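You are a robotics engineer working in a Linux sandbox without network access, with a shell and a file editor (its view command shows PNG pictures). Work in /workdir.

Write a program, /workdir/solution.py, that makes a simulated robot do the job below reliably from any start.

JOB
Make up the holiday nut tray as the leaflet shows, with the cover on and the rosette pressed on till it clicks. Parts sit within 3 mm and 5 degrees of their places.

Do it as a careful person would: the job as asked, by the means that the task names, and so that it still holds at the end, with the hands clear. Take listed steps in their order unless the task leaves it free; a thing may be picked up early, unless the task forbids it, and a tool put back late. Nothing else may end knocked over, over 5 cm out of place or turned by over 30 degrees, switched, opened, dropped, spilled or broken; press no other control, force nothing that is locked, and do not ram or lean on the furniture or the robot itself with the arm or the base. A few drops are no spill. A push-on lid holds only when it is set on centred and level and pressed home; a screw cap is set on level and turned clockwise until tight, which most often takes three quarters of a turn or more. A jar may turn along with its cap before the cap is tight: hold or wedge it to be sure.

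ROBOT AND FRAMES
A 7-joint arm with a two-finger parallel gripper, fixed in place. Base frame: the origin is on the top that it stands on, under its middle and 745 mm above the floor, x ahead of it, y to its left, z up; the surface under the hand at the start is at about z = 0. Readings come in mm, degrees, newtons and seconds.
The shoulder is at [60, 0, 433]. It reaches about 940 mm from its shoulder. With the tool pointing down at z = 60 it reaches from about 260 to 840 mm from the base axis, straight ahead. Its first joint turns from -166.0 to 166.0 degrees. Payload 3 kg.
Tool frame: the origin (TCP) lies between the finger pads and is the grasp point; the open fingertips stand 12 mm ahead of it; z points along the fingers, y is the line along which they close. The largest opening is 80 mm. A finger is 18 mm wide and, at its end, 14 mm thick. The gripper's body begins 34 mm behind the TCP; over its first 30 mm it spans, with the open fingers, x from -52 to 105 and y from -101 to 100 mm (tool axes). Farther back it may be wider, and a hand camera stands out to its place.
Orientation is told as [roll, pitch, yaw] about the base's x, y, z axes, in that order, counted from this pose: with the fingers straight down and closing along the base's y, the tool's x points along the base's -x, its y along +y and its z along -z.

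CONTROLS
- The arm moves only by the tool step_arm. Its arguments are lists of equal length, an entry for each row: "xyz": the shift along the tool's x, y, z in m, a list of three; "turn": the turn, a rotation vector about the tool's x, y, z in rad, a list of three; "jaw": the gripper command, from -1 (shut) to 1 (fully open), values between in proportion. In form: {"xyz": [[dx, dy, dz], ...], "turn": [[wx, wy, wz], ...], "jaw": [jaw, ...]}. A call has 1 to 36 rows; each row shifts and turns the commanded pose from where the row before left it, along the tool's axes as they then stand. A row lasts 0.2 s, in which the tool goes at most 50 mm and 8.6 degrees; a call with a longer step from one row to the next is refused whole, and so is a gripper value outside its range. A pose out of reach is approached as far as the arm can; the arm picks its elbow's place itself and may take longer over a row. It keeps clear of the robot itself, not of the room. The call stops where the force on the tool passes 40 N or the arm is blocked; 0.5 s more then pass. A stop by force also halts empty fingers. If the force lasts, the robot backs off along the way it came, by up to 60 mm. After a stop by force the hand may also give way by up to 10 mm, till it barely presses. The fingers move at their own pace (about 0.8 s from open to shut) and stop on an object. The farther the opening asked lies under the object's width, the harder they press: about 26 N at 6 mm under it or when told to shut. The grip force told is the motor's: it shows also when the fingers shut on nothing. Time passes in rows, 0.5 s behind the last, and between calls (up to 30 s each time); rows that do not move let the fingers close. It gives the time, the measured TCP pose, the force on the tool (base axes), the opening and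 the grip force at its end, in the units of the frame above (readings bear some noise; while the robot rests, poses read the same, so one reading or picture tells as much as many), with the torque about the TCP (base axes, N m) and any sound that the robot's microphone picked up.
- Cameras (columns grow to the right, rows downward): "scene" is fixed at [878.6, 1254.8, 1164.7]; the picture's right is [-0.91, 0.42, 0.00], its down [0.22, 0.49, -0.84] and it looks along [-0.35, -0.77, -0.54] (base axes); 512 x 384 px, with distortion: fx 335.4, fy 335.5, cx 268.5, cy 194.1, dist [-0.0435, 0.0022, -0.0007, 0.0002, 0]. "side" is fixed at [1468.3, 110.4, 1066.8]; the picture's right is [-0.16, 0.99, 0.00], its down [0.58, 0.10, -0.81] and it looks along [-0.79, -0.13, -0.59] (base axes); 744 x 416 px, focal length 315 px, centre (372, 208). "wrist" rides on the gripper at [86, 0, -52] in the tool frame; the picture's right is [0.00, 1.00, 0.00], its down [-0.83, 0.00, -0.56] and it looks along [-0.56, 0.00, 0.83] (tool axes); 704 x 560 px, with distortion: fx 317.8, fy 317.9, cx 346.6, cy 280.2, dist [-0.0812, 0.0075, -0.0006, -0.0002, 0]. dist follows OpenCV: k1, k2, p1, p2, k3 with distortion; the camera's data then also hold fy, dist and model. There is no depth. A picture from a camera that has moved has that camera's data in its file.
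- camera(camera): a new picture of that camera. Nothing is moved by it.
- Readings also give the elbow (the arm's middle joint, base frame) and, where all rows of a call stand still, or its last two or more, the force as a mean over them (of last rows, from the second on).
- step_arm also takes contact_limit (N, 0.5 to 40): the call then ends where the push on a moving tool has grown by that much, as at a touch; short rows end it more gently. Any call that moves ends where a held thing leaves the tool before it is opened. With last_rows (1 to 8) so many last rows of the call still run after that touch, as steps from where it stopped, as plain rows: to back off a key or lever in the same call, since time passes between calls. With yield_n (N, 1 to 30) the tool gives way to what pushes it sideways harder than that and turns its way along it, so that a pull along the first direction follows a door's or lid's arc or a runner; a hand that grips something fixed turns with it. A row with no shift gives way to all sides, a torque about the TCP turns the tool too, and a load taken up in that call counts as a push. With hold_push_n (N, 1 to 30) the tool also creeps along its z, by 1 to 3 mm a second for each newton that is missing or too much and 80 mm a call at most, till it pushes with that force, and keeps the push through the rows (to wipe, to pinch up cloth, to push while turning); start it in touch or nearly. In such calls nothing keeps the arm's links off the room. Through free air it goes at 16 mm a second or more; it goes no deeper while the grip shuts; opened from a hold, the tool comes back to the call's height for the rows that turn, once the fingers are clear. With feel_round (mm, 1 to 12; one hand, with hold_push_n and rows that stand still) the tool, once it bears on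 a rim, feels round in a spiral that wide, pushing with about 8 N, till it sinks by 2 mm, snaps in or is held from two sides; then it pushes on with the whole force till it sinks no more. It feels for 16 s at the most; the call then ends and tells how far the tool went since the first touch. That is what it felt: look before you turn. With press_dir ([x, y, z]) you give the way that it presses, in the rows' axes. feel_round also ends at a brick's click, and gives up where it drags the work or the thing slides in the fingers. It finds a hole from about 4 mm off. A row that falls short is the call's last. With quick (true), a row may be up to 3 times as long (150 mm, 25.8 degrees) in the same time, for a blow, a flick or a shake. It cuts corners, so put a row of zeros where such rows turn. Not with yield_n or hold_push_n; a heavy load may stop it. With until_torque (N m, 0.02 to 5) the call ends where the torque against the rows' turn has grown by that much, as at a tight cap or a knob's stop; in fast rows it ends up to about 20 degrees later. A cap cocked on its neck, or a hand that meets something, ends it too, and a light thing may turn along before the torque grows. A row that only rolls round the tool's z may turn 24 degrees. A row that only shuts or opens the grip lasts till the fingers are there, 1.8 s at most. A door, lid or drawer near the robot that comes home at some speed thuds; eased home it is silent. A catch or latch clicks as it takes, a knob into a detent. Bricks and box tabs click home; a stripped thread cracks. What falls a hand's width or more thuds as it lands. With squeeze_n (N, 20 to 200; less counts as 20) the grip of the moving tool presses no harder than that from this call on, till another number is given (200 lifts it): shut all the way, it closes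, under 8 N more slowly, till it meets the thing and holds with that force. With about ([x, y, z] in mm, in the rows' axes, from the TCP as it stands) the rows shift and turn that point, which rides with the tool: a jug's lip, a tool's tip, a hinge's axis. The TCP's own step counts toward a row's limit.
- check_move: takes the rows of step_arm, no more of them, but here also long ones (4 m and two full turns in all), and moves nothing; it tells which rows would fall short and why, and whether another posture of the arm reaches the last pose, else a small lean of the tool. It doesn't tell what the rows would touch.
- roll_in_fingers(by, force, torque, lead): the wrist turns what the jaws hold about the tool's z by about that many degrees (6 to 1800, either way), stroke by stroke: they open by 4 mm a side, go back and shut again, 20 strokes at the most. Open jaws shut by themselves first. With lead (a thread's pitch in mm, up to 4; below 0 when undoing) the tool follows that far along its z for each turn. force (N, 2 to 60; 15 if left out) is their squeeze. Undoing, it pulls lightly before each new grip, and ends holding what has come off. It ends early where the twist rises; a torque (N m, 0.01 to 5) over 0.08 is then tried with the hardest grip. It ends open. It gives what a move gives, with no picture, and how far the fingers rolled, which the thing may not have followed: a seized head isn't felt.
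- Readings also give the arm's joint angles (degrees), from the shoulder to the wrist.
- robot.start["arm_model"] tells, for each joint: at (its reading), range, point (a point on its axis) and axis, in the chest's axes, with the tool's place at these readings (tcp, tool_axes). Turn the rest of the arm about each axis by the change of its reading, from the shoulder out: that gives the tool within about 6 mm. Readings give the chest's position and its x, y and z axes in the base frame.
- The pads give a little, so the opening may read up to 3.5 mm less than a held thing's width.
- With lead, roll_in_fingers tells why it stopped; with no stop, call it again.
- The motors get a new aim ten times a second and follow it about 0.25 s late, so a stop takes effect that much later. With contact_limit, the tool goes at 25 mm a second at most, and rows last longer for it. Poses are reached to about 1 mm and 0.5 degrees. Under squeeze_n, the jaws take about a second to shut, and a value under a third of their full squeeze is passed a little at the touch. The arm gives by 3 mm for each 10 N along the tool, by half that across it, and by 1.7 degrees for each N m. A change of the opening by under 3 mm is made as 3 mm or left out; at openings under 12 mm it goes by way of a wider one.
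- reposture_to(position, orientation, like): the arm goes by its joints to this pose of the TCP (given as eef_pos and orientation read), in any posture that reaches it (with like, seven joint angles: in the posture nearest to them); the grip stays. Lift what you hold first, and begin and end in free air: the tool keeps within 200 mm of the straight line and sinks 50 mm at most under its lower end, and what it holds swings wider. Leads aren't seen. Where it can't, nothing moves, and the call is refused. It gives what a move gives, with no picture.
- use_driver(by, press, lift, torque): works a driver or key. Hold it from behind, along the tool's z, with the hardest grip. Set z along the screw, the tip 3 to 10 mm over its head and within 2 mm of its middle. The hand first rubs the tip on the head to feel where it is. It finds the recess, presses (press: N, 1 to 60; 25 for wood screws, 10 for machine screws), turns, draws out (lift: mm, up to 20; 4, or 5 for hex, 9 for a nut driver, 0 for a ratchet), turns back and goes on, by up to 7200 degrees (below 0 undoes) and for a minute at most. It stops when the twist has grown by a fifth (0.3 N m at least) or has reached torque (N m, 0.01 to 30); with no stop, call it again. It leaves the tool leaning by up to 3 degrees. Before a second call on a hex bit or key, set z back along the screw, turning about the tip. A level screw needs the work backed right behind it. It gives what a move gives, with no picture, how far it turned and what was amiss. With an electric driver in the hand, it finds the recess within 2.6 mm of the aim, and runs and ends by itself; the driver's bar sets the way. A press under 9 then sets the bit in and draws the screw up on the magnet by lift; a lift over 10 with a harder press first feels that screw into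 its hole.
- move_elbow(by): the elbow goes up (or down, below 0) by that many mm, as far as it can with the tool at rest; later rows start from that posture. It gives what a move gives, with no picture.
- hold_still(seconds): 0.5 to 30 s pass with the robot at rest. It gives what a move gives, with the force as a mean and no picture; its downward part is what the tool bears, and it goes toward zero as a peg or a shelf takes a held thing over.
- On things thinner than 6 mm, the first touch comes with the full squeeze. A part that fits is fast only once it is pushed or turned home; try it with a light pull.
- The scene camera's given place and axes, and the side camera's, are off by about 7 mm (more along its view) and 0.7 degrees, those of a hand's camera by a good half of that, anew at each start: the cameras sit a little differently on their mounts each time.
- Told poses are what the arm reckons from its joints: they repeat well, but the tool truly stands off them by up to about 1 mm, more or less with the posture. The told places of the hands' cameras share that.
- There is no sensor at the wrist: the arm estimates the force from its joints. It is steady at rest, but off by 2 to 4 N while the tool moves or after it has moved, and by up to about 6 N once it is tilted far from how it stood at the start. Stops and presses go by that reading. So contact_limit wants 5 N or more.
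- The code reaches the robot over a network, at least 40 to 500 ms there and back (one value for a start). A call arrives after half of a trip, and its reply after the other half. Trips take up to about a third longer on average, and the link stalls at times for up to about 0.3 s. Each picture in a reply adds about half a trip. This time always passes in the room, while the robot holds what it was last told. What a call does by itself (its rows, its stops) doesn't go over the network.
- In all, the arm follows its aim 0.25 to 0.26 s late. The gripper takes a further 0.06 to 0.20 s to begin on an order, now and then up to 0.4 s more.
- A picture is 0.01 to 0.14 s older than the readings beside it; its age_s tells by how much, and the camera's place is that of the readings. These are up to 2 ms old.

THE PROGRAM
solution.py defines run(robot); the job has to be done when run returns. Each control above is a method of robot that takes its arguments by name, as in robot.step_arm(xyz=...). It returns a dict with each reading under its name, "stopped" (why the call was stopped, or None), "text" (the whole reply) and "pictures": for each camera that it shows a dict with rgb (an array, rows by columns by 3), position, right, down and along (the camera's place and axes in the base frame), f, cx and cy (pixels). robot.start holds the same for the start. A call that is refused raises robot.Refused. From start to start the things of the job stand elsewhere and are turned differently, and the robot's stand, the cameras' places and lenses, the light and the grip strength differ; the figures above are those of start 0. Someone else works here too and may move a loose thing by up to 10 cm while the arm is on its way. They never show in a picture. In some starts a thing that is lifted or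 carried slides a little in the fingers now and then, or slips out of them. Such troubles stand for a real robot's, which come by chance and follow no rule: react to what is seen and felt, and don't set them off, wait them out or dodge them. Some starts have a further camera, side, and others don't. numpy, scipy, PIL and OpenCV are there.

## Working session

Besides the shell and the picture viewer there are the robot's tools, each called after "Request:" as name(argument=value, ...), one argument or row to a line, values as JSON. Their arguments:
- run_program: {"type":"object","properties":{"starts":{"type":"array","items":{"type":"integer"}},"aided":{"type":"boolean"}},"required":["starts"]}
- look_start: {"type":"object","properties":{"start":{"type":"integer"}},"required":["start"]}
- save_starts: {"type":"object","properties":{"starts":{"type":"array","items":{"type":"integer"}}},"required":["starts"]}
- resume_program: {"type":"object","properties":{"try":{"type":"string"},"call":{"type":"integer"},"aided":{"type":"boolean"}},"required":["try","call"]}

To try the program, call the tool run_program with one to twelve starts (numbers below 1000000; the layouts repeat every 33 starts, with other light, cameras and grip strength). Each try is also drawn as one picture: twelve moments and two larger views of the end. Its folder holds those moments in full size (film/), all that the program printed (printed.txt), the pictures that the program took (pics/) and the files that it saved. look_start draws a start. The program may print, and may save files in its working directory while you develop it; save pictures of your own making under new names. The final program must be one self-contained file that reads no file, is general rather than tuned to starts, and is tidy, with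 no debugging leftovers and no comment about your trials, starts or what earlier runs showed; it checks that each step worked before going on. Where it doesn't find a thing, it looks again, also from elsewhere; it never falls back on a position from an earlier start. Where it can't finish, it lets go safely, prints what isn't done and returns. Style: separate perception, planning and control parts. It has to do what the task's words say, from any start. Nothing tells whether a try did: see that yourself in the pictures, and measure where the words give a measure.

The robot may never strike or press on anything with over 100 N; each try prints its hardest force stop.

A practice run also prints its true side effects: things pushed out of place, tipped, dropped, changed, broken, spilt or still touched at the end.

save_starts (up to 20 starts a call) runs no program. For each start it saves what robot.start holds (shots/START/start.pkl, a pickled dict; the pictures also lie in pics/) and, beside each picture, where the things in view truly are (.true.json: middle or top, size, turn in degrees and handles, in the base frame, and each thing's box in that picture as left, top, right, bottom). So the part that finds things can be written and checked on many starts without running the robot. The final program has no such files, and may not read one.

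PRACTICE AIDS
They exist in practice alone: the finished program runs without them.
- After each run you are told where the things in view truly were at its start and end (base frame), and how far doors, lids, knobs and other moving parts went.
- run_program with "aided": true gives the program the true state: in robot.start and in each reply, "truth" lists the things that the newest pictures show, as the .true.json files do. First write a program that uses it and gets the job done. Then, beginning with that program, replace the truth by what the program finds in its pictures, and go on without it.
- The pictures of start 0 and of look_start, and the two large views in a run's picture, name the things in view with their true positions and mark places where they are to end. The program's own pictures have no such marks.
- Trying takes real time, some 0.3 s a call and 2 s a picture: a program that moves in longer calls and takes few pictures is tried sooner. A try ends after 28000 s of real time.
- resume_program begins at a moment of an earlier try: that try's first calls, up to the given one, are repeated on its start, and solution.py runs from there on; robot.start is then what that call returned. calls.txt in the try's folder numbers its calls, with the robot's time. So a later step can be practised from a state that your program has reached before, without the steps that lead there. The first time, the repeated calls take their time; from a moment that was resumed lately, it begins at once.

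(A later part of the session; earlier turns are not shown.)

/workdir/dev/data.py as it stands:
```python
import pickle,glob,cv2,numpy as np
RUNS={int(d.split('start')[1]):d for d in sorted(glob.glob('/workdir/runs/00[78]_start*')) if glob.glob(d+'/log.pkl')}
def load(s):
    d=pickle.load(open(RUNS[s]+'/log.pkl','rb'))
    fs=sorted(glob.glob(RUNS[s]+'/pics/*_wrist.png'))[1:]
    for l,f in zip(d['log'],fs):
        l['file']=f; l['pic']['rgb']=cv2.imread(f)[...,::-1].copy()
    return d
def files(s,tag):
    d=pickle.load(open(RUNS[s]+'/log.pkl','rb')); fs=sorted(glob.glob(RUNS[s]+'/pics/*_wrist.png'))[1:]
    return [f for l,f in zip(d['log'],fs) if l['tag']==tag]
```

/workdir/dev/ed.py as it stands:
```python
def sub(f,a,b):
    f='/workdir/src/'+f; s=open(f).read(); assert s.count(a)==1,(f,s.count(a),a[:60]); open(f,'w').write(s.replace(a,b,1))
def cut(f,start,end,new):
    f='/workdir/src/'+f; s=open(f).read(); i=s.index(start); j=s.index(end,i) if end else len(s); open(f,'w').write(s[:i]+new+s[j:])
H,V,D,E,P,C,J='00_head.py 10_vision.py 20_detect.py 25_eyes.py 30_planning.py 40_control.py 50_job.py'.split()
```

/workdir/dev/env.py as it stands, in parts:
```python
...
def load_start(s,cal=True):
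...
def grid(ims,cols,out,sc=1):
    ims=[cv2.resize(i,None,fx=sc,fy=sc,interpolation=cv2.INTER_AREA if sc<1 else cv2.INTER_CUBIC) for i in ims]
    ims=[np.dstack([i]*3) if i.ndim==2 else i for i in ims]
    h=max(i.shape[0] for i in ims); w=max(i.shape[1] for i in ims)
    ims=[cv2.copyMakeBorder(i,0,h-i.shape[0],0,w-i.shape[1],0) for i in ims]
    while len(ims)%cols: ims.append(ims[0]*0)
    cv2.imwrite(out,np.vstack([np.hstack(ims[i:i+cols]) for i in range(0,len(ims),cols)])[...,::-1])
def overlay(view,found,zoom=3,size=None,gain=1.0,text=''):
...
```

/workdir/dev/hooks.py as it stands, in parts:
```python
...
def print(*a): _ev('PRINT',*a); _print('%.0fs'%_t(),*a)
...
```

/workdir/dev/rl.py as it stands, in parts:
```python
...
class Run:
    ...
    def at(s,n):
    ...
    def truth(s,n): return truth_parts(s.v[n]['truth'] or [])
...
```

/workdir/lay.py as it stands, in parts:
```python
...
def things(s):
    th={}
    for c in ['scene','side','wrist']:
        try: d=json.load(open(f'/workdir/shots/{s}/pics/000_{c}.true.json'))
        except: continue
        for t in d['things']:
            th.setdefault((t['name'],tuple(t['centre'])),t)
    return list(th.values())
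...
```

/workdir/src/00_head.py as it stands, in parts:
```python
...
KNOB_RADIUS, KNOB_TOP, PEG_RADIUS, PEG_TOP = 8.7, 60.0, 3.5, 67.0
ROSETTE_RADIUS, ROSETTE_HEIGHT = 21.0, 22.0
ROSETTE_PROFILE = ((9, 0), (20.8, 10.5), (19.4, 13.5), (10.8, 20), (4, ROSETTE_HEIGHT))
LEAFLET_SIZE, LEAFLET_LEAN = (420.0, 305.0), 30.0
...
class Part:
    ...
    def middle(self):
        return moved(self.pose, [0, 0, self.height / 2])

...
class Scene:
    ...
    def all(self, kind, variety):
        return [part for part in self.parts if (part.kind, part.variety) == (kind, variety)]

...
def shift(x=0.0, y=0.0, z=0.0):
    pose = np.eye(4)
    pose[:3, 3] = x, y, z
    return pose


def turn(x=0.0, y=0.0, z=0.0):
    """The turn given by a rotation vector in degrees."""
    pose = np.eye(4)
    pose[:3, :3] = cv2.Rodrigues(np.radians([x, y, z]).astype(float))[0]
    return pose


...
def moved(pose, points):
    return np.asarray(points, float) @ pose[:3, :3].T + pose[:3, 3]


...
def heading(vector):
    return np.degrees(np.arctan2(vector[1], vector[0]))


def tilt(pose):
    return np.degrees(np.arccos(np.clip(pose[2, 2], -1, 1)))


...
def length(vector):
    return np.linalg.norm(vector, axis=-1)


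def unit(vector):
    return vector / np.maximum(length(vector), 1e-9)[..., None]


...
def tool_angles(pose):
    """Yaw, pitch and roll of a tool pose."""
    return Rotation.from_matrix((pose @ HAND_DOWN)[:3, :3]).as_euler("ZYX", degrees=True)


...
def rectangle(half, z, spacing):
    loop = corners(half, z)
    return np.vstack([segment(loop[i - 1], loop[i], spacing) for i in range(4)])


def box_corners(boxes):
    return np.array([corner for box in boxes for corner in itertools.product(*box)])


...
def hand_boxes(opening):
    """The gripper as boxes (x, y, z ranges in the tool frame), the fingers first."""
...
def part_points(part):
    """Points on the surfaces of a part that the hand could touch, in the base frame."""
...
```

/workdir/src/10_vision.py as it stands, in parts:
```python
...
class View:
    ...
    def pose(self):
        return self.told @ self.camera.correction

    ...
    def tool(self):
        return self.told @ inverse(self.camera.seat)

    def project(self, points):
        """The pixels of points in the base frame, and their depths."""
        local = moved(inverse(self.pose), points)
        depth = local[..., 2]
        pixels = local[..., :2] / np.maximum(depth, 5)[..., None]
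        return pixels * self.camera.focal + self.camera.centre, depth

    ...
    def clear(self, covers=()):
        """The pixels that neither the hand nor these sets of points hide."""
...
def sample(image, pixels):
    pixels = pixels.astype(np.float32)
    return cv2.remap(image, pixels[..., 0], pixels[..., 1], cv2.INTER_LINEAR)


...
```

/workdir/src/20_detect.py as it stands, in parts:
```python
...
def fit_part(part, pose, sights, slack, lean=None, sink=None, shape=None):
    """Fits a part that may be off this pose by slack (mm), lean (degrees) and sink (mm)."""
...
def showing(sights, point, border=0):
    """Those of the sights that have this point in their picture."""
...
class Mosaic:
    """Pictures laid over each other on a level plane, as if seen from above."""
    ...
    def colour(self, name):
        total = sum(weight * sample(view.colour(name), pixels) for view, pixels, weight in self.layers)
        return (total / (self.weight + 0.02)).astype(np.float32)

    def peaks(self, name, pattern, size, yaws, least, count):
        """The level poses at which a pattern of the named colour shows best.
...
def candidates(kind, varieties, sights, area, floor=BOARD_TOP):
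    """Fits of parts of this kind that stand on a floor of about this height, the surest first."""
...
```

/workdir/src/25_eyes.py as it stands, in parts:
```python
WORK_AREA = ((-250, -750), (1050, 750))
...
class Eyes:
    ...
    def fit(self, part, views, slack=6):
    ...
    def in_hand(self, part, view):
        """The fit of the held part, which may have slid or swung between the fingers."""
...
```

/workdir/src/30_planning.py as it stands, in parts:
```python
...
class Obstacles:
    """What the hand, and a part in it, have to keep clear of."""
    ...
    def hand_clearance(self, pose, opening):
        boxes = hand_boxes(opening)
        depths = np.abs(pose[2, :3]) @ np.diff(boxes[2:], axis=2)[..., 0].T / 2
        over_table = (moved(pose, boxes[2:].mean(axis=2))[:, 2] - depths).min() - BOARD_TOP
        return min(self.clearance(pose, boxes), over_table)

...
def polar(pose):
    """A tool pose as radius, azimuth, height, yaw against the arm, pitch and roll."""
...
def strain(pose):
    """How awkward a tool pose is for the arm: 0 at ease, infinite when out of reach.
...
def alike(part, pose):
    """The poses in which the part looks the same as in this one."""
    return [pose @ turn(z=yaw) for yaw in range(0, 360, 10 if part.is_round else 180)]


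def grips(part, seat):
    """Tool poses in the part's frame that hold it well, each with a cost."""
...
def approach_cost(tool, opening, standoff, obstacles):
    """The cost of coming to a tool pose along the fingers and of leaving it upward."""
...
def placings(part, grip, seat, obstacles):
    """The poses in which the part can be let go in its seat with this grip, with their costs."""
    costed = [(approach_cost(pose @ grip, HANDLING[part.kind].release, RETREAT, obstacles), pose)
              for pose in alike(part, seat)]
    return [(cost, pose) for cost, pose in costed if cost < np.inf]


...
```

```bash
cd /workdir/dev; python3 - <<'E'
from ed import *
sub(H,"ROSETTE_PROFILE = ((9, 0), (20.8, 10.5), (19.4, 13.5), (10.8, 20), (4, ROSETTE_HEIGHT))","ROSETTE_PROFILE = ((20.4, 10), (20.4, 12.2), (13.8, 17), (8, 20.5), (3, ROSETTE_HEIGHT))     # its head")
E
cat > t_h.py <<'E'
from rl import *
import sys
def cases(kinds,runs):
    for name in runs:
        R=Run(name)
        for n,r in R.v.items():
            h=[p for p in r['parts'] if p[4] and p[0] in kinds]
            if h and r['truth']:
                v,sc,e=R.at(n); T=[t for t in R.truth(n) if (t.kind,t.variety)==(sc.held.kind,sc.held.variety)]
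                if T:
                    T=min(T,key=lambda t:length(t.middle-sc.held.middle))
                    if length(T.middle-sc.held.middle)<30: yield name,n,v,sc,e,T
def err(v,p,pose,T): return (moved(pose,[0,0,p.height/2])-T.middle)@v.tool[:3,:3]
if __name__=='__main__':
  for name,n,v,sc,e,T in cases(sys.argv[1].split(','),sys.argv[2:] or ['010_start6','011_start6','012_start0','012_start2','012_start14','012_start24']):
    p=sc.held; f=e.in_hand(p,v)
    print(name[-7:],n,p,'prior',err(v,p,p.pose,T).round(1),'t%.0f'%tilt(p.pose),'fit',err(v,p,f.pose,T).round(1),'t%.0f/%d'%(tilt(f.pose),T.tilt),'q%.2f'%f.quality,np.round(f.scores,2))
E
python3 t_h.py cup,divider,rosette | sed 's/  */ /g; s/\[ /[/g'
```

```text
_start6 58 long divider prior [-0.4 0. -0.4] t0 fit [-0.3 0.6 -0.3] t0/1 q0.75 [0.83 0. 0.67]
_start6 84 long divider prior [-1.5 -0.1 6.5] t0 fit [-0. 0.7 4.8] t2/1 q0.76 [0.77 0.86 0.67]
_start6 105 long divider prior [1.1 -0.1 6.4] t0 fit [0.2 0.6 4.9] t2/0 q0.78 [0.82 0.86 0.67]
_start6 131 long divider prior [-1. 0.6 6. ] t0 fit [0.7 1.2 4.3] t2/0 q0.77 [0.78 0.86 0.67]
_start6 157 long divider prior [0.6 0.7 5.3] t0 fit [-0.1 1.3 3.7] t2/0 q0.77 [0.79 0.85 0.67]
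_start6 183 long divider prior [1.2 0.5 5.6] t0 fit [-0.2 1.2 3.6] t3/0 q0.76 [0.86 0. 0.67]
_start6 206 long divider prior [0.6 -0.4 6.5] t0 fit [-0.2 0.4 4.5] t3/0 q0.78 [0.82 0.87 0.67]
_start6 228 long divider prior [-0.8 0.3 6.1] t0 fit [0.2 1. 4.1] t3/0 q0.77 [0.78 0.88 0.67]
_start6 55 long divider prior [0.5 0.1 -0.3] t0 fit [0.3 0.9 0. ] t0/1 q0.76 [0.85 0. 0.67]
_start6 77 long divider prior [-1. 0.4 0.5] t0 fit [-0.6 1. 0.7] t1/0 q0.82 [0.97 0. 0.67]
_start6 99 short divider prior [-1.4 -0.5 1. ] t0 fit [-1.1 0.6 0.6] t1/0 q0.75 [0.84 0. 0.67]
_start6 123 short divider prior [0. -0. -0.4] t0 fit [-0.5 -0.3 0. ] t0/0 q0.75 [0.83 0. 0.67]
_start6 145 red cup prior [-0.5 0.1 -0.2] t0 fit [0.6 0.2 -0.9] t1/1 q0.61 [0.67 0.56]
_start6 166 blue cup prior [-0.9 0.1 0.3] t0 fit [-0.1 -0. 0.1] t1/1 q0.74 [0.79 0.7 ]
_start6 186 green cup prior [-1.1 0.1 0.3] t0 fit [-2.1 0.6 1.2] t1/2 q0.78 [0.71 0.85]
_start6 211 white cup prior [0.8 -0.2 -8.8] t0 fit [0.2 0.4 -0.9] t2/1 q0.76 [0.79 0.73]
_start6 231 purple cup prior [-0.4 0.3 -0. ] t0 fit [-0.2 0.1 -0.3] t0/0 q0.85 [0.84 0.87]
_start6 252 white cup prior [1.6 0.4 -1.7] t0 fit [1. 0.7 -0.7] t1/2 q0.90 [0.93 0.87]
_start6 272 green cup prior [0.2 -0.2 -0.2] t0 fit [-0.1 0.3 0.4] t1/0 q0.74 [0.58 0.9 ]
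_start6 292 blue cup prior [0.2 0.4 -0.2] t0 fit [-0.9 0.8 0.7] t0/0 q0.85 [0.76 0.93]
_start6 312 red cup prior [0.8 0.5 0.3] t0 fit [1.2 0.4 -0.1] t1/0 q0.82 [0.82 0.83]
_start0 55 long divider prior [-0.9 -0.6 1.6] t0 fit [-0.6 -0.1 0.7] t0/0 q0.82 [0.98 0. 0.67]
_start0 77 long divider prior [-1.5 -0.2 0.9] t0 fit [-1.2 0. -0.4] t1/1 q0.82 [0.98 0. 0.67]
_start0 99 short divider prior [-0.3 -0.8 -0.2] t0 fit [0.1 -0.8 0. ] t0/0 q0.65 [0.79 0.48 0.67]
_start0 121 short divider prior [-0.9 0.6 -0. ] t0 fit [-0.9 0.9 0.7] t0/0 q0.60 [0.8 0.35 0.67]
_start0 157 red cup prior [-0.4 -0.3 -0.1] t0 fit [-2.1 -0. 1.4] t1/0 q0.59 [0.68 0.49]
_start0 177 blue cup prior [-1.4 -0.9 1. ] t0 fit [-0.6 -0.7 -0.1] t1/0 q0.73 [0.71 0.75]
_start0 197 green cup prior [0.8 -0.5 -1. ] t0 fit [-0.9 -0.3 1.1] t2/1 q0.58 [0.64 0.51]
_start0 218 white cup prior [2.5 -0.7 -1.8] t0 fit [0.9 -0.4 -0.2] t1/2 q0.90 [0.93 0.87]
_start0 238 purple cup prior [1. 0.1 -2.1] t0 fit [-3.9 0.2 0.9] t6/0 q0.82 [0.79 0.84]
_start0 265 purple cup prior [-0.6 -1. -0.7] t0 fit [0.1 -1.2 -0.6] t2/2 q0.85 [0.87 0.83]
_start0 290 white cup prior [0.9 -1.1 -1.1] t0 fit [0.3 -1.3 -0.8] t1/2 q0.86 [0.79 0.94]
_start0 310 green cup prior [-1.4 -0.2 -0.4] t0 fit [-0.7 0.3 0.7] t0/1 q0.89 [0.89 0.89]
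_start0 331 blue cup prior [-0.9 -0.1 0.2] t0 fit [0.8 -0. -0.2] t1/1 q0.89 [0.88 0.9 ]
_start0 351 red cup prior [-0.2 0.2 1.6] t0 fit [1.1 0.4 0.1] t1/1 q0.86 [0.91 0.81]
_start0 354 red cup prior [0.2 0.6 -0.2] t12 fit [0.1 0.9 0.2] t13/12 q0.88 [0.93 0.83]
_start0 357 red cup prior [0.5 -0.4 -0.4] t13 fit [0.1 -0.6 -0. ] t13/12 q0.89 [0.86 0.91]
_start0 360 red cup prior [-0.2 -0.7 0. ] t0 fit [-0.4 -1. 0.5] t1/0 q0.91 [0.89 0.93]
_start0 401 rosette prior [-0.6 -0.3 0.7] t0 fit [-1.6 -0.1 0.5] t1/3 q0.85 [0.85]
_start0 408 rosette prior [-5. 0.2 3.5] t1 fit [-7.6 -0.1 2.5] t8/5 q0.80 [0.8]
_start0 415 rosette prior [-4.2 -0.2 2.5] t0 fit [-5.2 0.4 1.1] t5/6 q0.78 [0.78]
_start0 421 rosette prior [-4.1 -0. 1.4] t0 fit [-3.4 0.5 0.5] t2/4 q0.73 [0.73]
_start0 428 rosette prior [-4.7 -0.5 1.4] t0 fit [-3.7 -0.2 0.4] t3/3 q0.66 [0.66]
_start0 431 rosette prior [-3. 1. 0.5] t12 fit [-2. 0.6 0.9] t11/17 q0.78 [0.78]
_start0 434 rosette prior [-2.9 -0.6 0.2] t11 fit [-1.9 -1.1 0.3] t11/17 q0.76 [0.76]
_start0 437 rosette prior [-3.5 -0.2 -0. ] t11 fit [-2.9 -0.3 0.3] t11/17 q0.78 [0.78]
_start0 441 rosette prior [-3.2 0.6 0.5] t0 fit [-2.1 0.3 0.6] t3/6 q0.68 [0.68]
_start0 447 rosette prior [-3.3 0.4 2. ] t1 fit [-3.2 1.2 1.5] t2/4 q0.81 [0.81]
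_start0 453 rosette prior [-4.2 0.6 1.5] t1 fit [-3.2 1.1 0.7] t2/4 q0.79 [0.79]
_start2 126 long divider prior [-0.9 -0.4 1.7] t0 fit [0. -0.2 1.7] t0/0 q0.86 [0.98 0.93 0.67]
_start2 151 long divider prior [-0.2 0.3 0.5] t0 fit [-0.1 0.7 0.7] t0/0 q0.86 [0.98 0.93 0.67]
_start2 176 short divider prior [-1.2 -0.2 -0. ] t0 fit [-0.9 -0.7 0.2] t1/0 q0.52 [0.66 0.25 0.67]
_start2 198 short divider prior [-0.7 0.2 0.4] t0 fit [-0.8 0. 0.7] t0/1 q0.51 [0.65 0.23 0.67]
start14 64 long divider prior [-0.7 0.4 1.5] t0 fit [0.4 2.2 -0.7] t11/0 q0.58 [0.67 0. 0.49]
start14 73 long divider prior [0.5 2.1 -0.3] t0 fit [0.9 1.5 0.8] t0/8 q0.74 [0.81 0. 0.68]
start24 55 long divider prior [0.4 0.4 1. ] t0 fit [-0.7 0.8 1.2] t0/0 q0.78 [0.92 0.75 0.67]
start24 77 long divider prior [-0.4 -0. -0.1] t0 fit [-0.5 0.4 0.1] t1/0 q0.81 [0.97 0.78 0.67]
start24 100 short divider prior [-0.5 -0.5 -0.3] t0 fit [-0.8 -0.3 -0.1] t0/0 q0.79 [0.81 0.88 0.67]
start24 124 short divider prior [-0.9 -0. -0.3] t0 fit [-0.9 0.1 -0.1] t1/0 q0.79 [0.82 0.88 0.67]
start24 146 red cup prior [-1.2 0.4 -0.4] t0 fit [-0.2 0.5 -0.6] t1/1 q0.71 [0.75 0.67]
start24 166 blue cup prior [-0.8 0.4 0.1] t0 fit [-0.2 0.4 -1.1] t1/1 q0.83 [0.89 0.76]
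start24 186 green cup prior [-2.3 0.1 -1. ] t0 fit [-0.9 0.3 -0.7] t2/1 q0.85 [0.91 0.8 ]
start24 210 white cup prior [2. 0.7 -3.1] t0 fit [0.6 1.3 -0.8] t1/2 q0.84 [0.79 0.9 ]
start24 230 purple cup prior [-0.8 0.2 0. ] t0 fit [-5. 0.4 1.1] t5/1 q0.81 [0.81 0.81]
start24 253 purple cup prior [0.7 -0.4 -1. ] t0 fit [-0.9 -0.2 0.2] t0/1 q0.90 [0.93 0.86]
start24 273 white cup prior [-0.3 0.1 -1.2] t0 fit [0.8 0.5 -0.8] t2/1 q0.75 [0.77 0.73]
start24 293 green cup prior [-0.9 -0.2 1.7] t0 fit [-1.1 -0.4 0.6] t1/2 q0.86 [0.79 0.94]
start24 313 blue cup prior [1.2 -0.3 -5.3] t0 fit [-0.8 -0.2 0.1] t0/0 q0.86 [0.84 0.88]
start24 333 red cup prior [-1.3 0.4 0.3] t0 fit [-0.5 0.7 -0.3] t1/0 q0.85 [0.91 0.8 ]
start24 336 red cup prior [0.1 0. -0.8] t13 fit [0.8 -0.1 -0.4] t13/13 q0.85 [0.86 0.83]
start24 339 red cup prior [0.1 -0.2 -0.7] t13 fit [0.1 -0.3 -0.6] t13/12 q0.78 [0.79 0.77]
start24 342 red cup prior [-0.5 0.5 0.3] t0 fit [-0.5 0.7 0.2] t0/0 q0.88 [0.86 0.9 ]
```

```bash
cd /workdir/dev; cat > t_y.py <<'E'
from t_h import *
ims=[]
for name,n in (('012_start0',238),('012_start24',230),('012_start0',157),('012_start0',401),('012_start0',408),('012_start2',198)):
    R=Run(name); v,sc,e=R.at(n); f=e.in_hand(sc.held,v); ims.append(overlay(v,f.found,480,gain=1.4,text='%s %d'%(name,n)))
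grid(ims,3,'../pics/m.png')
E
rm -f ../pics/m.png; python3 t_y.py
```

```text
(no output)
```

View /workdir/pics/m.png

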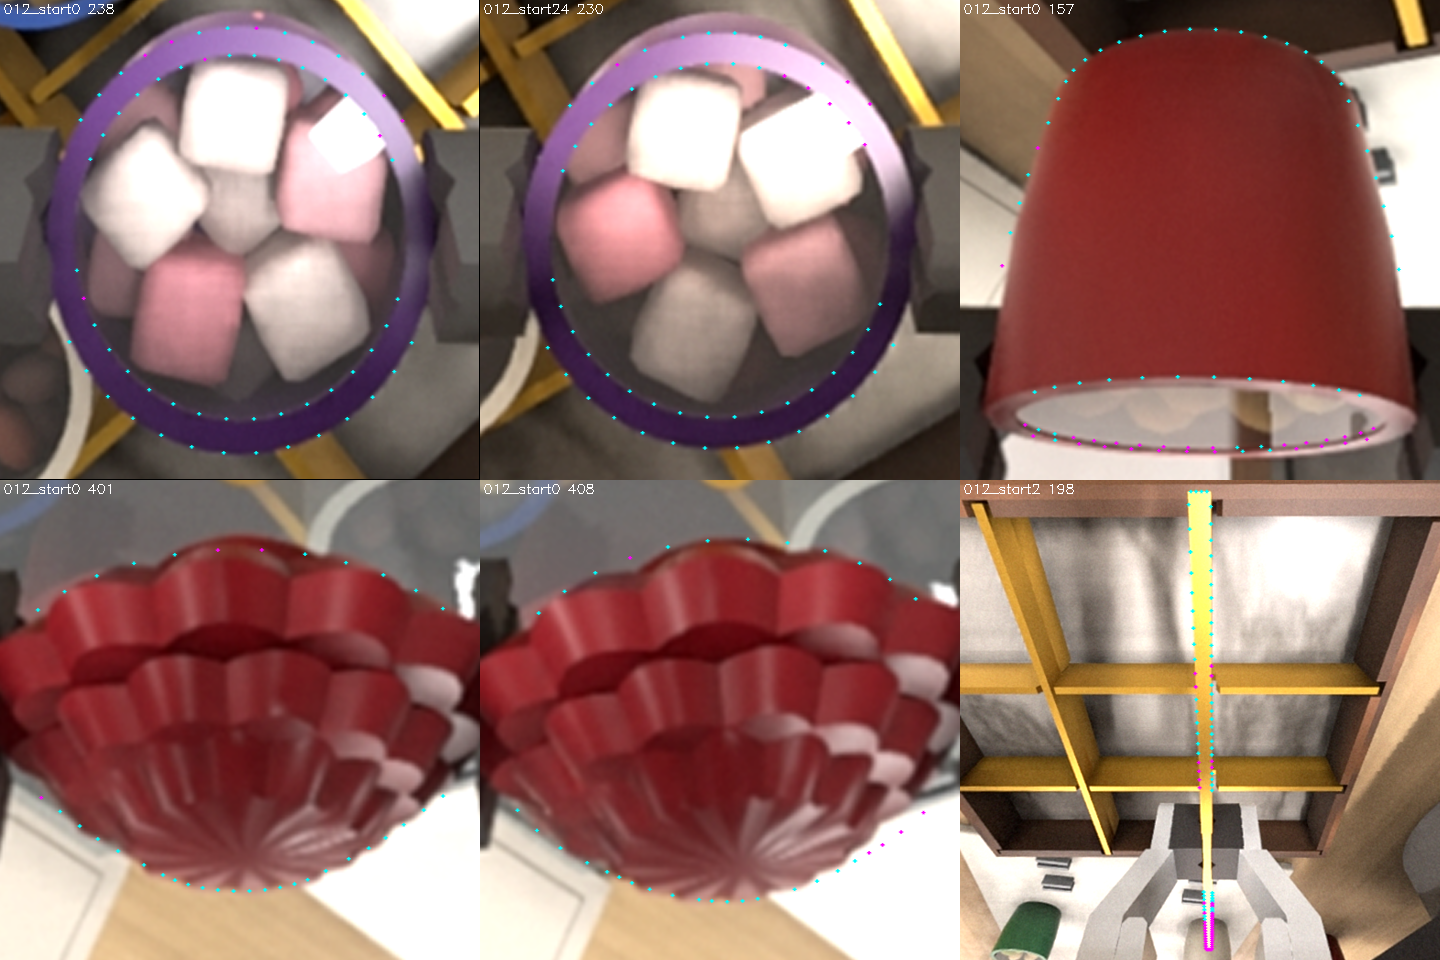

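```bash
cd /workdir/dev; W=200 ../ev 012_start0 560 600 | grep -v SITS | head -8; W=200 ../ev 012_start24 530 580 | grep 'tray' | head -4; cat > t_y.py <<'E'
from rl import *
R=Run('012_start2'); views=[R.at(n)[0] for n in list(R.v)[:14]]; sights=[(v,v.clear()) for v in views]
for v,f in candidates('cup',['red'],sights,WORK_AREA): print(v,moved(f.pose,[0,0,19]),'q%.2f'%f.quality,np.round(f.scores,2),'%.1f'%f.shown, 't%.0f'%tilt(f.pose))
M=Mosaic(sights,((40,200),(140,300)),43,2); print(M.peaks('red',cup_pattern,26,[0],0.02,3), M.weight.mean())
ims=[]
T=[t for t in R.truth(list(R.v)[13]) if length(t.middle-[88,246,19])<5][0]
for v,c in showing(sights,T.middle):
    f=fit_part(T,T.pose,[(v,c)],3); print(np.round(f.scores,2),f.shown)
    if f.shown>0: ims.append(overlay(v,f.found,300,size=60)); px=v.project(T.middle)[0].astype(int); ims.append(cv2.resize((255*v.colour('red')[px[1]-30:px[1]+30,px[0]-30:px[0]+30]).astype(np.uint8),(300,300)))
R=Run('012_start0'); v,sc,e=R.at(351); f=e.fit(sc.tray,[v]); ims.append(overlay(v,f.found,600,size=700)); 
v,sc,e=R.at(428); f=e.fit(sc.all('cover','')[0],[v]); ims.append(overlay(v,f.found,600,size=700))
grid(ims[:-2],4,'../pics/m.png'); grid(ims[-2:],2,'../pics/m2.png')
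a,b=cv2.imread('../pics/m.png'),cv2.imread('../pics/m2.png'); w=min(a.shape[1],b.shape[1]); cv2.imwrite('../pics/m.png',np.vstack([a[:,:w],b[:,:w]]))
E
rm -f ../pics/m.png; python3 t_y.py
```

```text
 561.5 #331 hand blue cup q0.89 [0.88,0.9] slid [-1.9,0.1,0.4,0,0.8,0] doubt [0.3,0.3,0.2,0.6,0.3,0] err[0.7,-0.2,0.2] tilt 0.8/1 gap 44.3
 561.5 #331 fit tray q0.95 [0.95] shown0.22 moved [0.9,-0.1,-0.1,0,0,0.1] err[-0.6,-0.9,0.2] tilt 0.0/0 dyaw -0.4
 566.2 #334 stop row 6: contact [419.1,135.5,50.4] F [0.6,-0.4,1.3] gap 44.3
 573.5 #339 fit tray q0.97 [0.97] shown0.37 moved [-0.4,0,-0.8,0,0,-0.1] err[-0.3,-0.6,-0.6] tilt 0.0/0 dyaw -0.5
 573.5 #340 plan red cup cost22 [733,27,44,143,-1,1] -> [327,16,50,156,0,0] 72
 579.3 #343 fit red cup q0.94 [0.92,0.95] shown1.00 moved [-0.2,0.5,0.7,0.7,-0.3,0] err[0.3,-0.2,-0.2] tilt 0.4/0
 579.3 #344 plan red cup cost22 [732,27,45,143,0,0] -> [327,16,50,156,0,0] 72
 595.2 #351 hand red cup q0.86 [0.91,0.81] slid [-1.6,0.3,1.5,0.3,0.7,0] doubt [0.3,0.3,0.2,0.5,0.2,0] err[1,-0.5,-0.1] tilt 0.9/1 gap 44.3
 544.0 #364 fit tray q0.86 [0.91,0.82] shown0.82 moved [0.2,0.2,-0.3,0,0,0] err[0,0.4,-0.5] tilt 0.0/0 dyaw 0.0
 544.0 #364 fit tray q0.86 [0.91,0.82] shown0.82 moved [0,0,0,0,0,0] err[0,0.4,-0.5] tilt 0.0/0 dyaw 0.0
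 554.6 #372 fit tray q0.86 [0.91,0.81] shown1.00 moved [0.1,0,0.2,0,0,-0.1] err[-0.1,0.3,-0.3] tilt 0.0/0 dyaw -0.0
red [316.93 290.03  26.63] q0.77 [0.78 0.76] 6.7 t2
red [ 88.25 245.6   17.1 ] q0.25 [0.34 0.17] 3.9 t1
[array([[  1.,   0.,   0.,  96.],
       [  0.,   1.,   0., 246.],
       [  0.,   0.,   1.,   0.],
       [  0.,   0.,   0.,   1.]]), array([[  1.,   0.,   0., 114.],
       [  0.,   1.,   0., 284.],
       [  0.,   0.,   1.,   0.],
       [  0.,   0.,   0.,   1.]]), array([[  1.,   0.,   0., 136.],
       [  0.,   1.,   0., 226.],
       [  0.,   0.,   1.,   0.],
       [  0.,   0.,   0.,   1.]])] 1.8477046
[0. 0.] 1.0
[0. 0.] 1.0
[0.42 0.  ] 0.18333333333333332
[0.97 0.33] 1.0
[0.86 0.75] 0.24166666666666664
[0. 0.] 0.0
[0. 0.] 0.43333333333333335
```

View /workdir/pics/m.png

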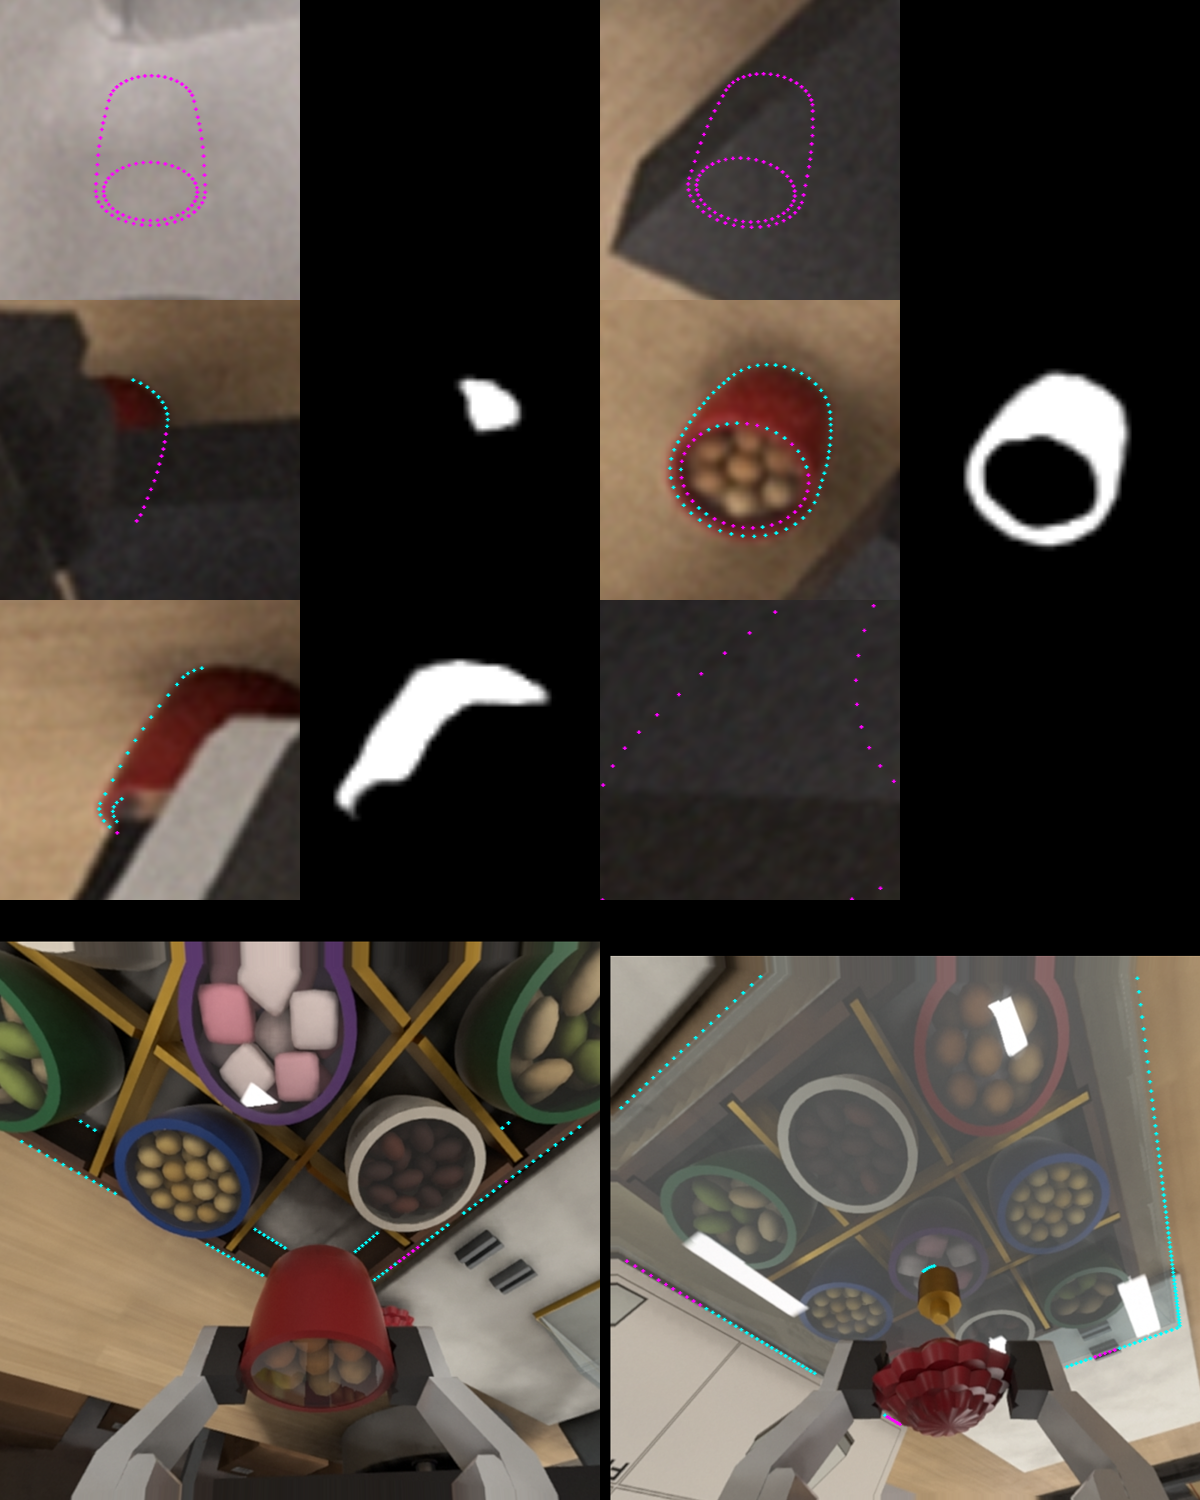

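```bash
cd /workdir/dev; cat > t_y.py <<'E'
from env import *
ims=[]
for s in (0,1,2,4,7,9,14,17,19,24,25,29,31):
    cam,views,T=load_start(s); W=[];B=[];Tb=[];M=[]
    tray=[t for t in T if t.kind=='tray'][0]
    for v in views:
        v.colour('red'); m=v.maps; c=v.clear(); rbl=np.dstack([m['r'],m['b'],m['light']])
        def get(P):
            px,d=v.project(P); ok=(sample(c,px[None])[0]>0)&(d>20)&(d<420); return sample(rbl,px[None])[0][ok]
        for t in T:
            if t.kind=='cup' and t.variety=='white' and t.tilt==0:
                d=unit((v.pose[:3,3]-t.middle)*[1,1,0])
                if unit(v.pose[:3,3]-t.middle)[2]<0.85:
                    W.append(get(np.array([t.middle+moved(turn(z=a),d*23)+[0,0,z] for a in (-40,0,40) for z in (-5,5,12)])))
                    if t.middle[2]>26: B.append(get(np.array([t.middle+moved(turn(z=a),d*34)+[0,0,-19] for a in (-60,0,60)])))
        M.append(get(moved(tray.pose,rectangle((40,40),14,20)))); Tb.append(get(moved(tray.pose,[(x,y,0) for x in(-50,0,50) for y in(-135,135)])))
    f=lambda A:(lambda A:'r%.2f b[%.2f %.2f %.2f]'%(np.median(A[:,0]),*np.percentile(A[:,1],[15,50,85])))(np.vstack(A))
    print(s,'cup',f(W),'board',f(B),'marble',f(M),'table',f(Tb))
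E
python3 t_y.py
```

```text
0 cup r0.02 b[-0.06 -0.05 -0.04] board r-0.02 b[-0.01 0.01 0.01] marble r-0.00 b[-0.01 0.01 0.01] table r0.13 b[-0.23 -0.20 -0.17]
1 cup r-0.01 b[-0.05 -0.04 -0.02] board r-0.04 b[-0.18 0.02 0.03] marble r-0.02 b[0.01 0.02 0.03] table r0.10 b[-0.21 -0.18 -0.16]
2 cup r0.02 b[-0.07 -0.05 -0.04] board r-0.01 b[-0.17 -0.01 0.00] marble r-0.00 b[-0.00 0.01 0.02] table r0.15 b[-0.86 -0.20 -0.12]
4 cup r-0.02 b[-0.01 0.00 0.01] board r-0.06 b[0.04 0.06 0.07] marble r-0.04 b[0.05 0.06 0.08] table r0.09 b[-0.18 -0.14 -0.12]
7 cup r0.01 b[-0.06 -0.04 -0.03] board r-0.02 b[-0.14 0.01 0.02] marble r-0.01 b[0.00 0.01 0.02] table r0.13 b[-0.85 -0.19 -0.08]
9 cup r0.01 b[-0.07 -0.06 -0.05] board r-0.02 b[-0.06 0.00 0.01] marble r0.00 b[-0.01 0.00 0.01] table r0.12 b[-0.22 -0.19 -0.16]
14 cup r-0.01 b[-0.02 -0.01 0.00] board r-0.05 b[0.04 0.05 0.06] marble r-0.04 b[0.05 0.07 0.09] table r0.08 b[-0.17 -0.13 -0.09]
17 cup r0.01 b[-0.06 -0.05 -0.05] board r-0.03 b[-0.17 -0.00 0.02] marble r-0.01 b[-0.01 0.01 0.02] table r0.12 b[-0.60 -0.19 -0.06]
19 cup r0.01 b[-0.06 -0.05 -0.04] board r-0.02 b[-0.01 0.01 0.02] marble r-0.01 b[0.00 0.01 0.07] table r0.13 b[-0.21 -0.20 -0.16]
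24 cup r0.00 b[-0.06 -0.04 -0.03] board r-0.03 b[-0.06 0.02 0.02] marble r-0.02 b[0.01 0.02 0.03] table r0.11 b[-0.22 -0.19 -0.16]
25 cup r0.00 b[-0.06 -0.04 -0.04] board r-0.03 b[-0.28 0.01 0.02] marble r-0.01 b[-0.00 0.01 0.02] table r0.13 b[-0.22 -0.19 -0.16]Traceback (most recent call last):
  File "/workdir/dev/t_y.py", line 18, in <module>
    print(s,'cup',f(W),'board',f(B),'marble',f(M),'table',f(Tb))
                  ~^^^
  File "/workdir/dev/t_y.py", line 17, in <lambda>
    f=lambda A:(lambda A:'r%.2f b[%.2f %.2f %.2f]'%(np.median(A[:,0]),*np.percentile(A[:,1],[15,50,85])))(np.vstack(A))
                                                                                                          ~~~~~~~~~^^^
    return _nx.concatenate(arrs, 0, dtype=dtype, casting=casting)
           ~~~~~~~~~~~~~~~^^^^^^^^^^^^^^^^^^^^^^^^^^^^^^^^^^^^^^^
ValueError: need at least one array to concatenate
```

```bash
cd /workdir/dev; cat > top.py <<'E'
from rl import *
def top(views,area,z,cell):
    M=Mosaic([(v,v.clear()) for v in views],area,z,cell); best=0*M.weight; im=np.zeros(best.shape+(3,),np.uint8)
    for v,px,w in M.layers:
        x,y=np.meshgrid(*(np.arange(lo,hi,cell) for lo,hi in zip(*area))); w=w*(v.pose[2,3]-z)**4/length(np.dstack([x,y,0*x+z])-v.pose[:3,3])**5
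        m=w>best; im[m]=sample(v.rgb,px)[m]; best=np.maximum(best,w)
    return im[::-1]
E
cat > t_y.py <<'E'
from top import *
ims=[]
for s in (2,24,4):
    cam,views,T=load_start(s); c=[t for t in T if t.kind=='cover'][0].middle
    ims.append(top([v for v in views if v.tag=='survey'],((c[0]-330,c[1]-330),(c[0]+270,c[1]+270)),8,1.25))
for s in (2,24,4):
    im=cv2.imread(f'/workdir/shots/{s}/pics/000_scene.png')[...,::-1]; ims.append(cv2.resize(im[60:320,120:380],(480,480),interpolation=cv2.INTER_CUBIC))
grid(ims,3,'../pics/m.png')
import lay; print(sorted({t['name'] for s in range(33) for t in lay.things(s)}))
E
rm -f ../pics/m.png; python3 t_y.py
```

```text
['chickpea cup', 'hazelnut cup', 'leaflet', 'long divider', 'marble tray', 'pistachio cup', 'raisin cup', 'rosette', 'short divider', 'tray cover', 'turkish delight cup']
```

View /workdir/pics/m.png

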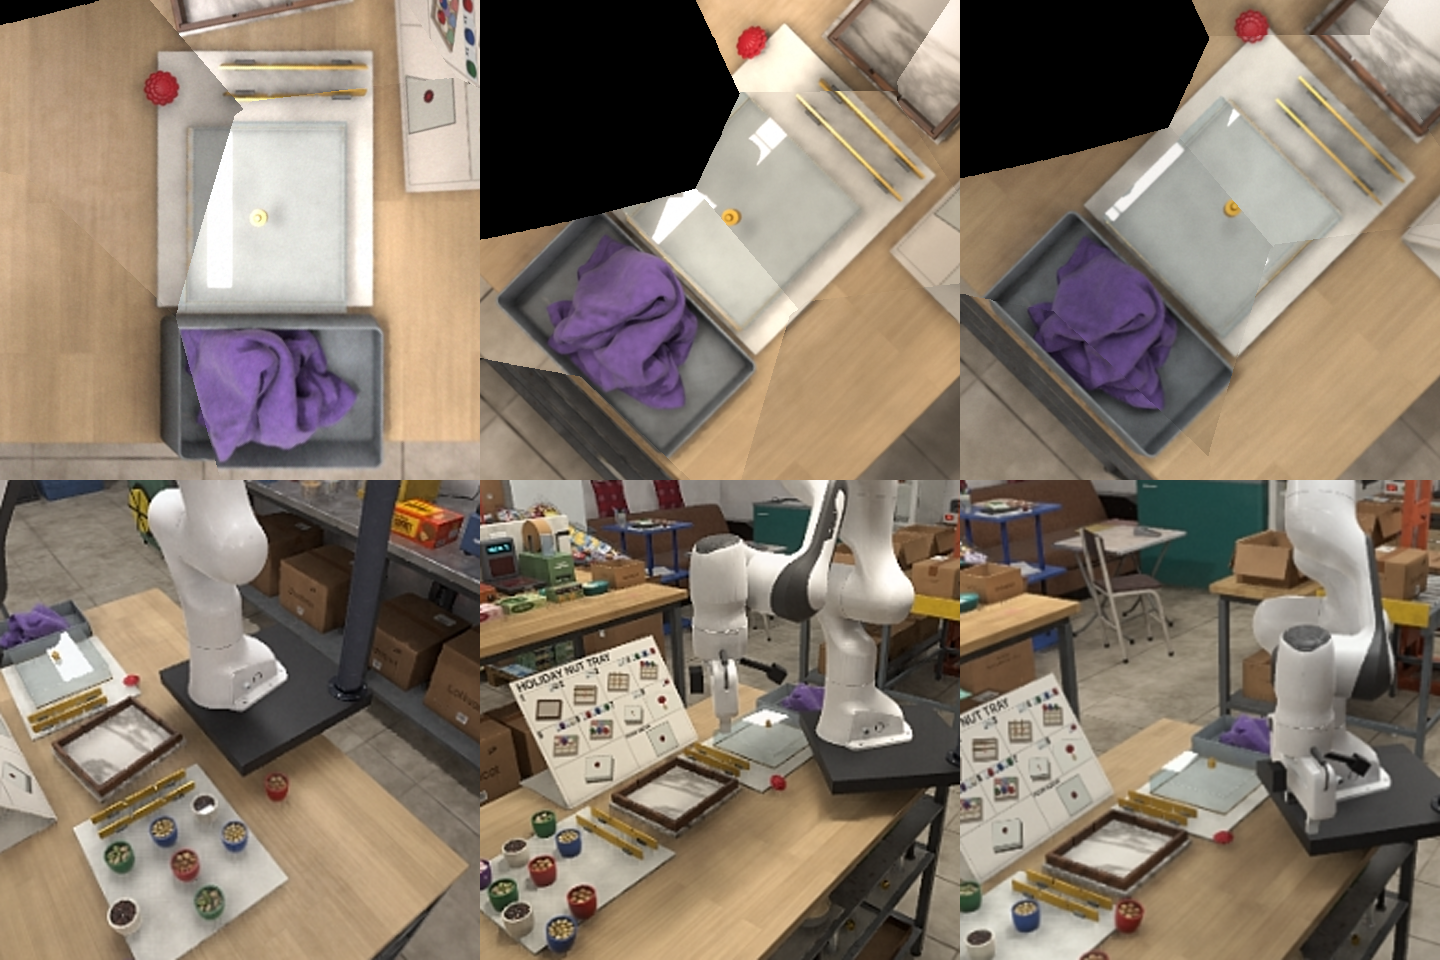

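```bash
cd /workdir/dev; W=200 ../ev 012_start24 554 600 | head -8; cat > t_y.py <<'E'
from rl import *
R=Run('012_start24'); n=list(R.v)[-1]; v,sc,e=R.at(n); p=sc.all('rosette','')[0]; print(p.middle,tilt(p.pose),heading(p.pose[:3,2]))
seat=sc.all('cover','')[0].pose@shift(z=KNOB_TOP); ob=Obstacles(sc,[p]); support=part_points(p)[:,2].min(); print('support',support)
for gc,g in grips(p,v.camera.mount):
    o=[]
    for pose in alike(p,p.pose):
        tool=pose@g; tip=moved(tool,box_corners(hand_boxes(54)[:2]))[:,2].min()-support
        c=approach_cost(tool,54,85,ob); o.append((c if tip>1 else np.inf,tip,strain(tool),ob.hand_clearance(tool,54),polar(tool)[3:]))
    o.sort(key=lambda x:(x[0],-x[1])); print(tool_angles(g)[1].round(),len(placings(p,g,seat,ob)),[np.round(np.hstack(x)).tolist() for x in o[:2]])
E
python3 t_y.py
```

```text
 554.6 #372 fit tray q0.86 [0.91,0.81] shown1.00 moved [0.1,0,0.2,0,0,-0.1] err[-0.1,0.3,-0.3] tilt 0.0/0 dyaw -0.0
 554.6 #372 SITS cover True q0.94 [0.92,0,0.95] shown0.57 [0,-0.1,-0.3,0,-0.1,0.2] err[0.9,0.4,-1.1] tilt 0.1/0 dyaw 0.2
 554.6 #372 PRINT Step 15: no way was found to take the rosette.
 555.9 #373 PRINT Step 15: no way was found to take the rosette.
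 556.8 #374 PRINT Step 15: no way was found to take the rosette.
 557.8 #375 PRINT Step 15: no way was found to take the rosette.
 558.8 #376 PRINT Step 15: no way was found to take the rosette.
 559.7 #377 PRINT Step 15: no way was found to take the rosette.
[233.07  64.9   13.29] 34.80669582176892 126.43086937282992
support -0.2781034494048882
0.0 31 [[inf, -0.0, 23.0, -29.0, -70.0, -35.0, -2.0], [inf, -0.0, 5.0, -28.0, 110.0, 35.0, 2.0]]
10.0 32 [[inf, 1.0, 25.0, -25.0, -71.0, -25.0, -2.0], [inf, 1.0, 0.0, -29.0, 110.0, 45.0, 3.0]]
-10.0 31 [[inf, 1.0, 14.0, -25.0, 109.0, 25.0, 2.0], [inf, 1.0, 21.0, -47.0, -70.0, -45.0, -3.0]]
20.0 32 [[inf, 3.0, 21.0, -21.0, -72.0, -15.0, -2.0], [inf, 2.0, 0.0, -29.0, 111.0, 55.0, 4.0]]
-20.0 30 [[inf, 3.0, 19.0, -21.0, 108.0, 15.0, 2.0], [inf, 2.0, 21.0, -65.0, -69.0, -55.0, -4.0]]
30.0 32 [[inf, 4.0, 20.0, -13.0, -72.0, -5.0, -2.0], [inf, 4.0, 0.0, -25.0, 112.0, 65.0, 5.0]]
-30.0 30 [[inf, 4.0, 20.0, -13.0, 108.0, 5.0, 2.0], [inf, 4.0, 19.0, -80.0, -68.0, -65.0, -5.0]]
```

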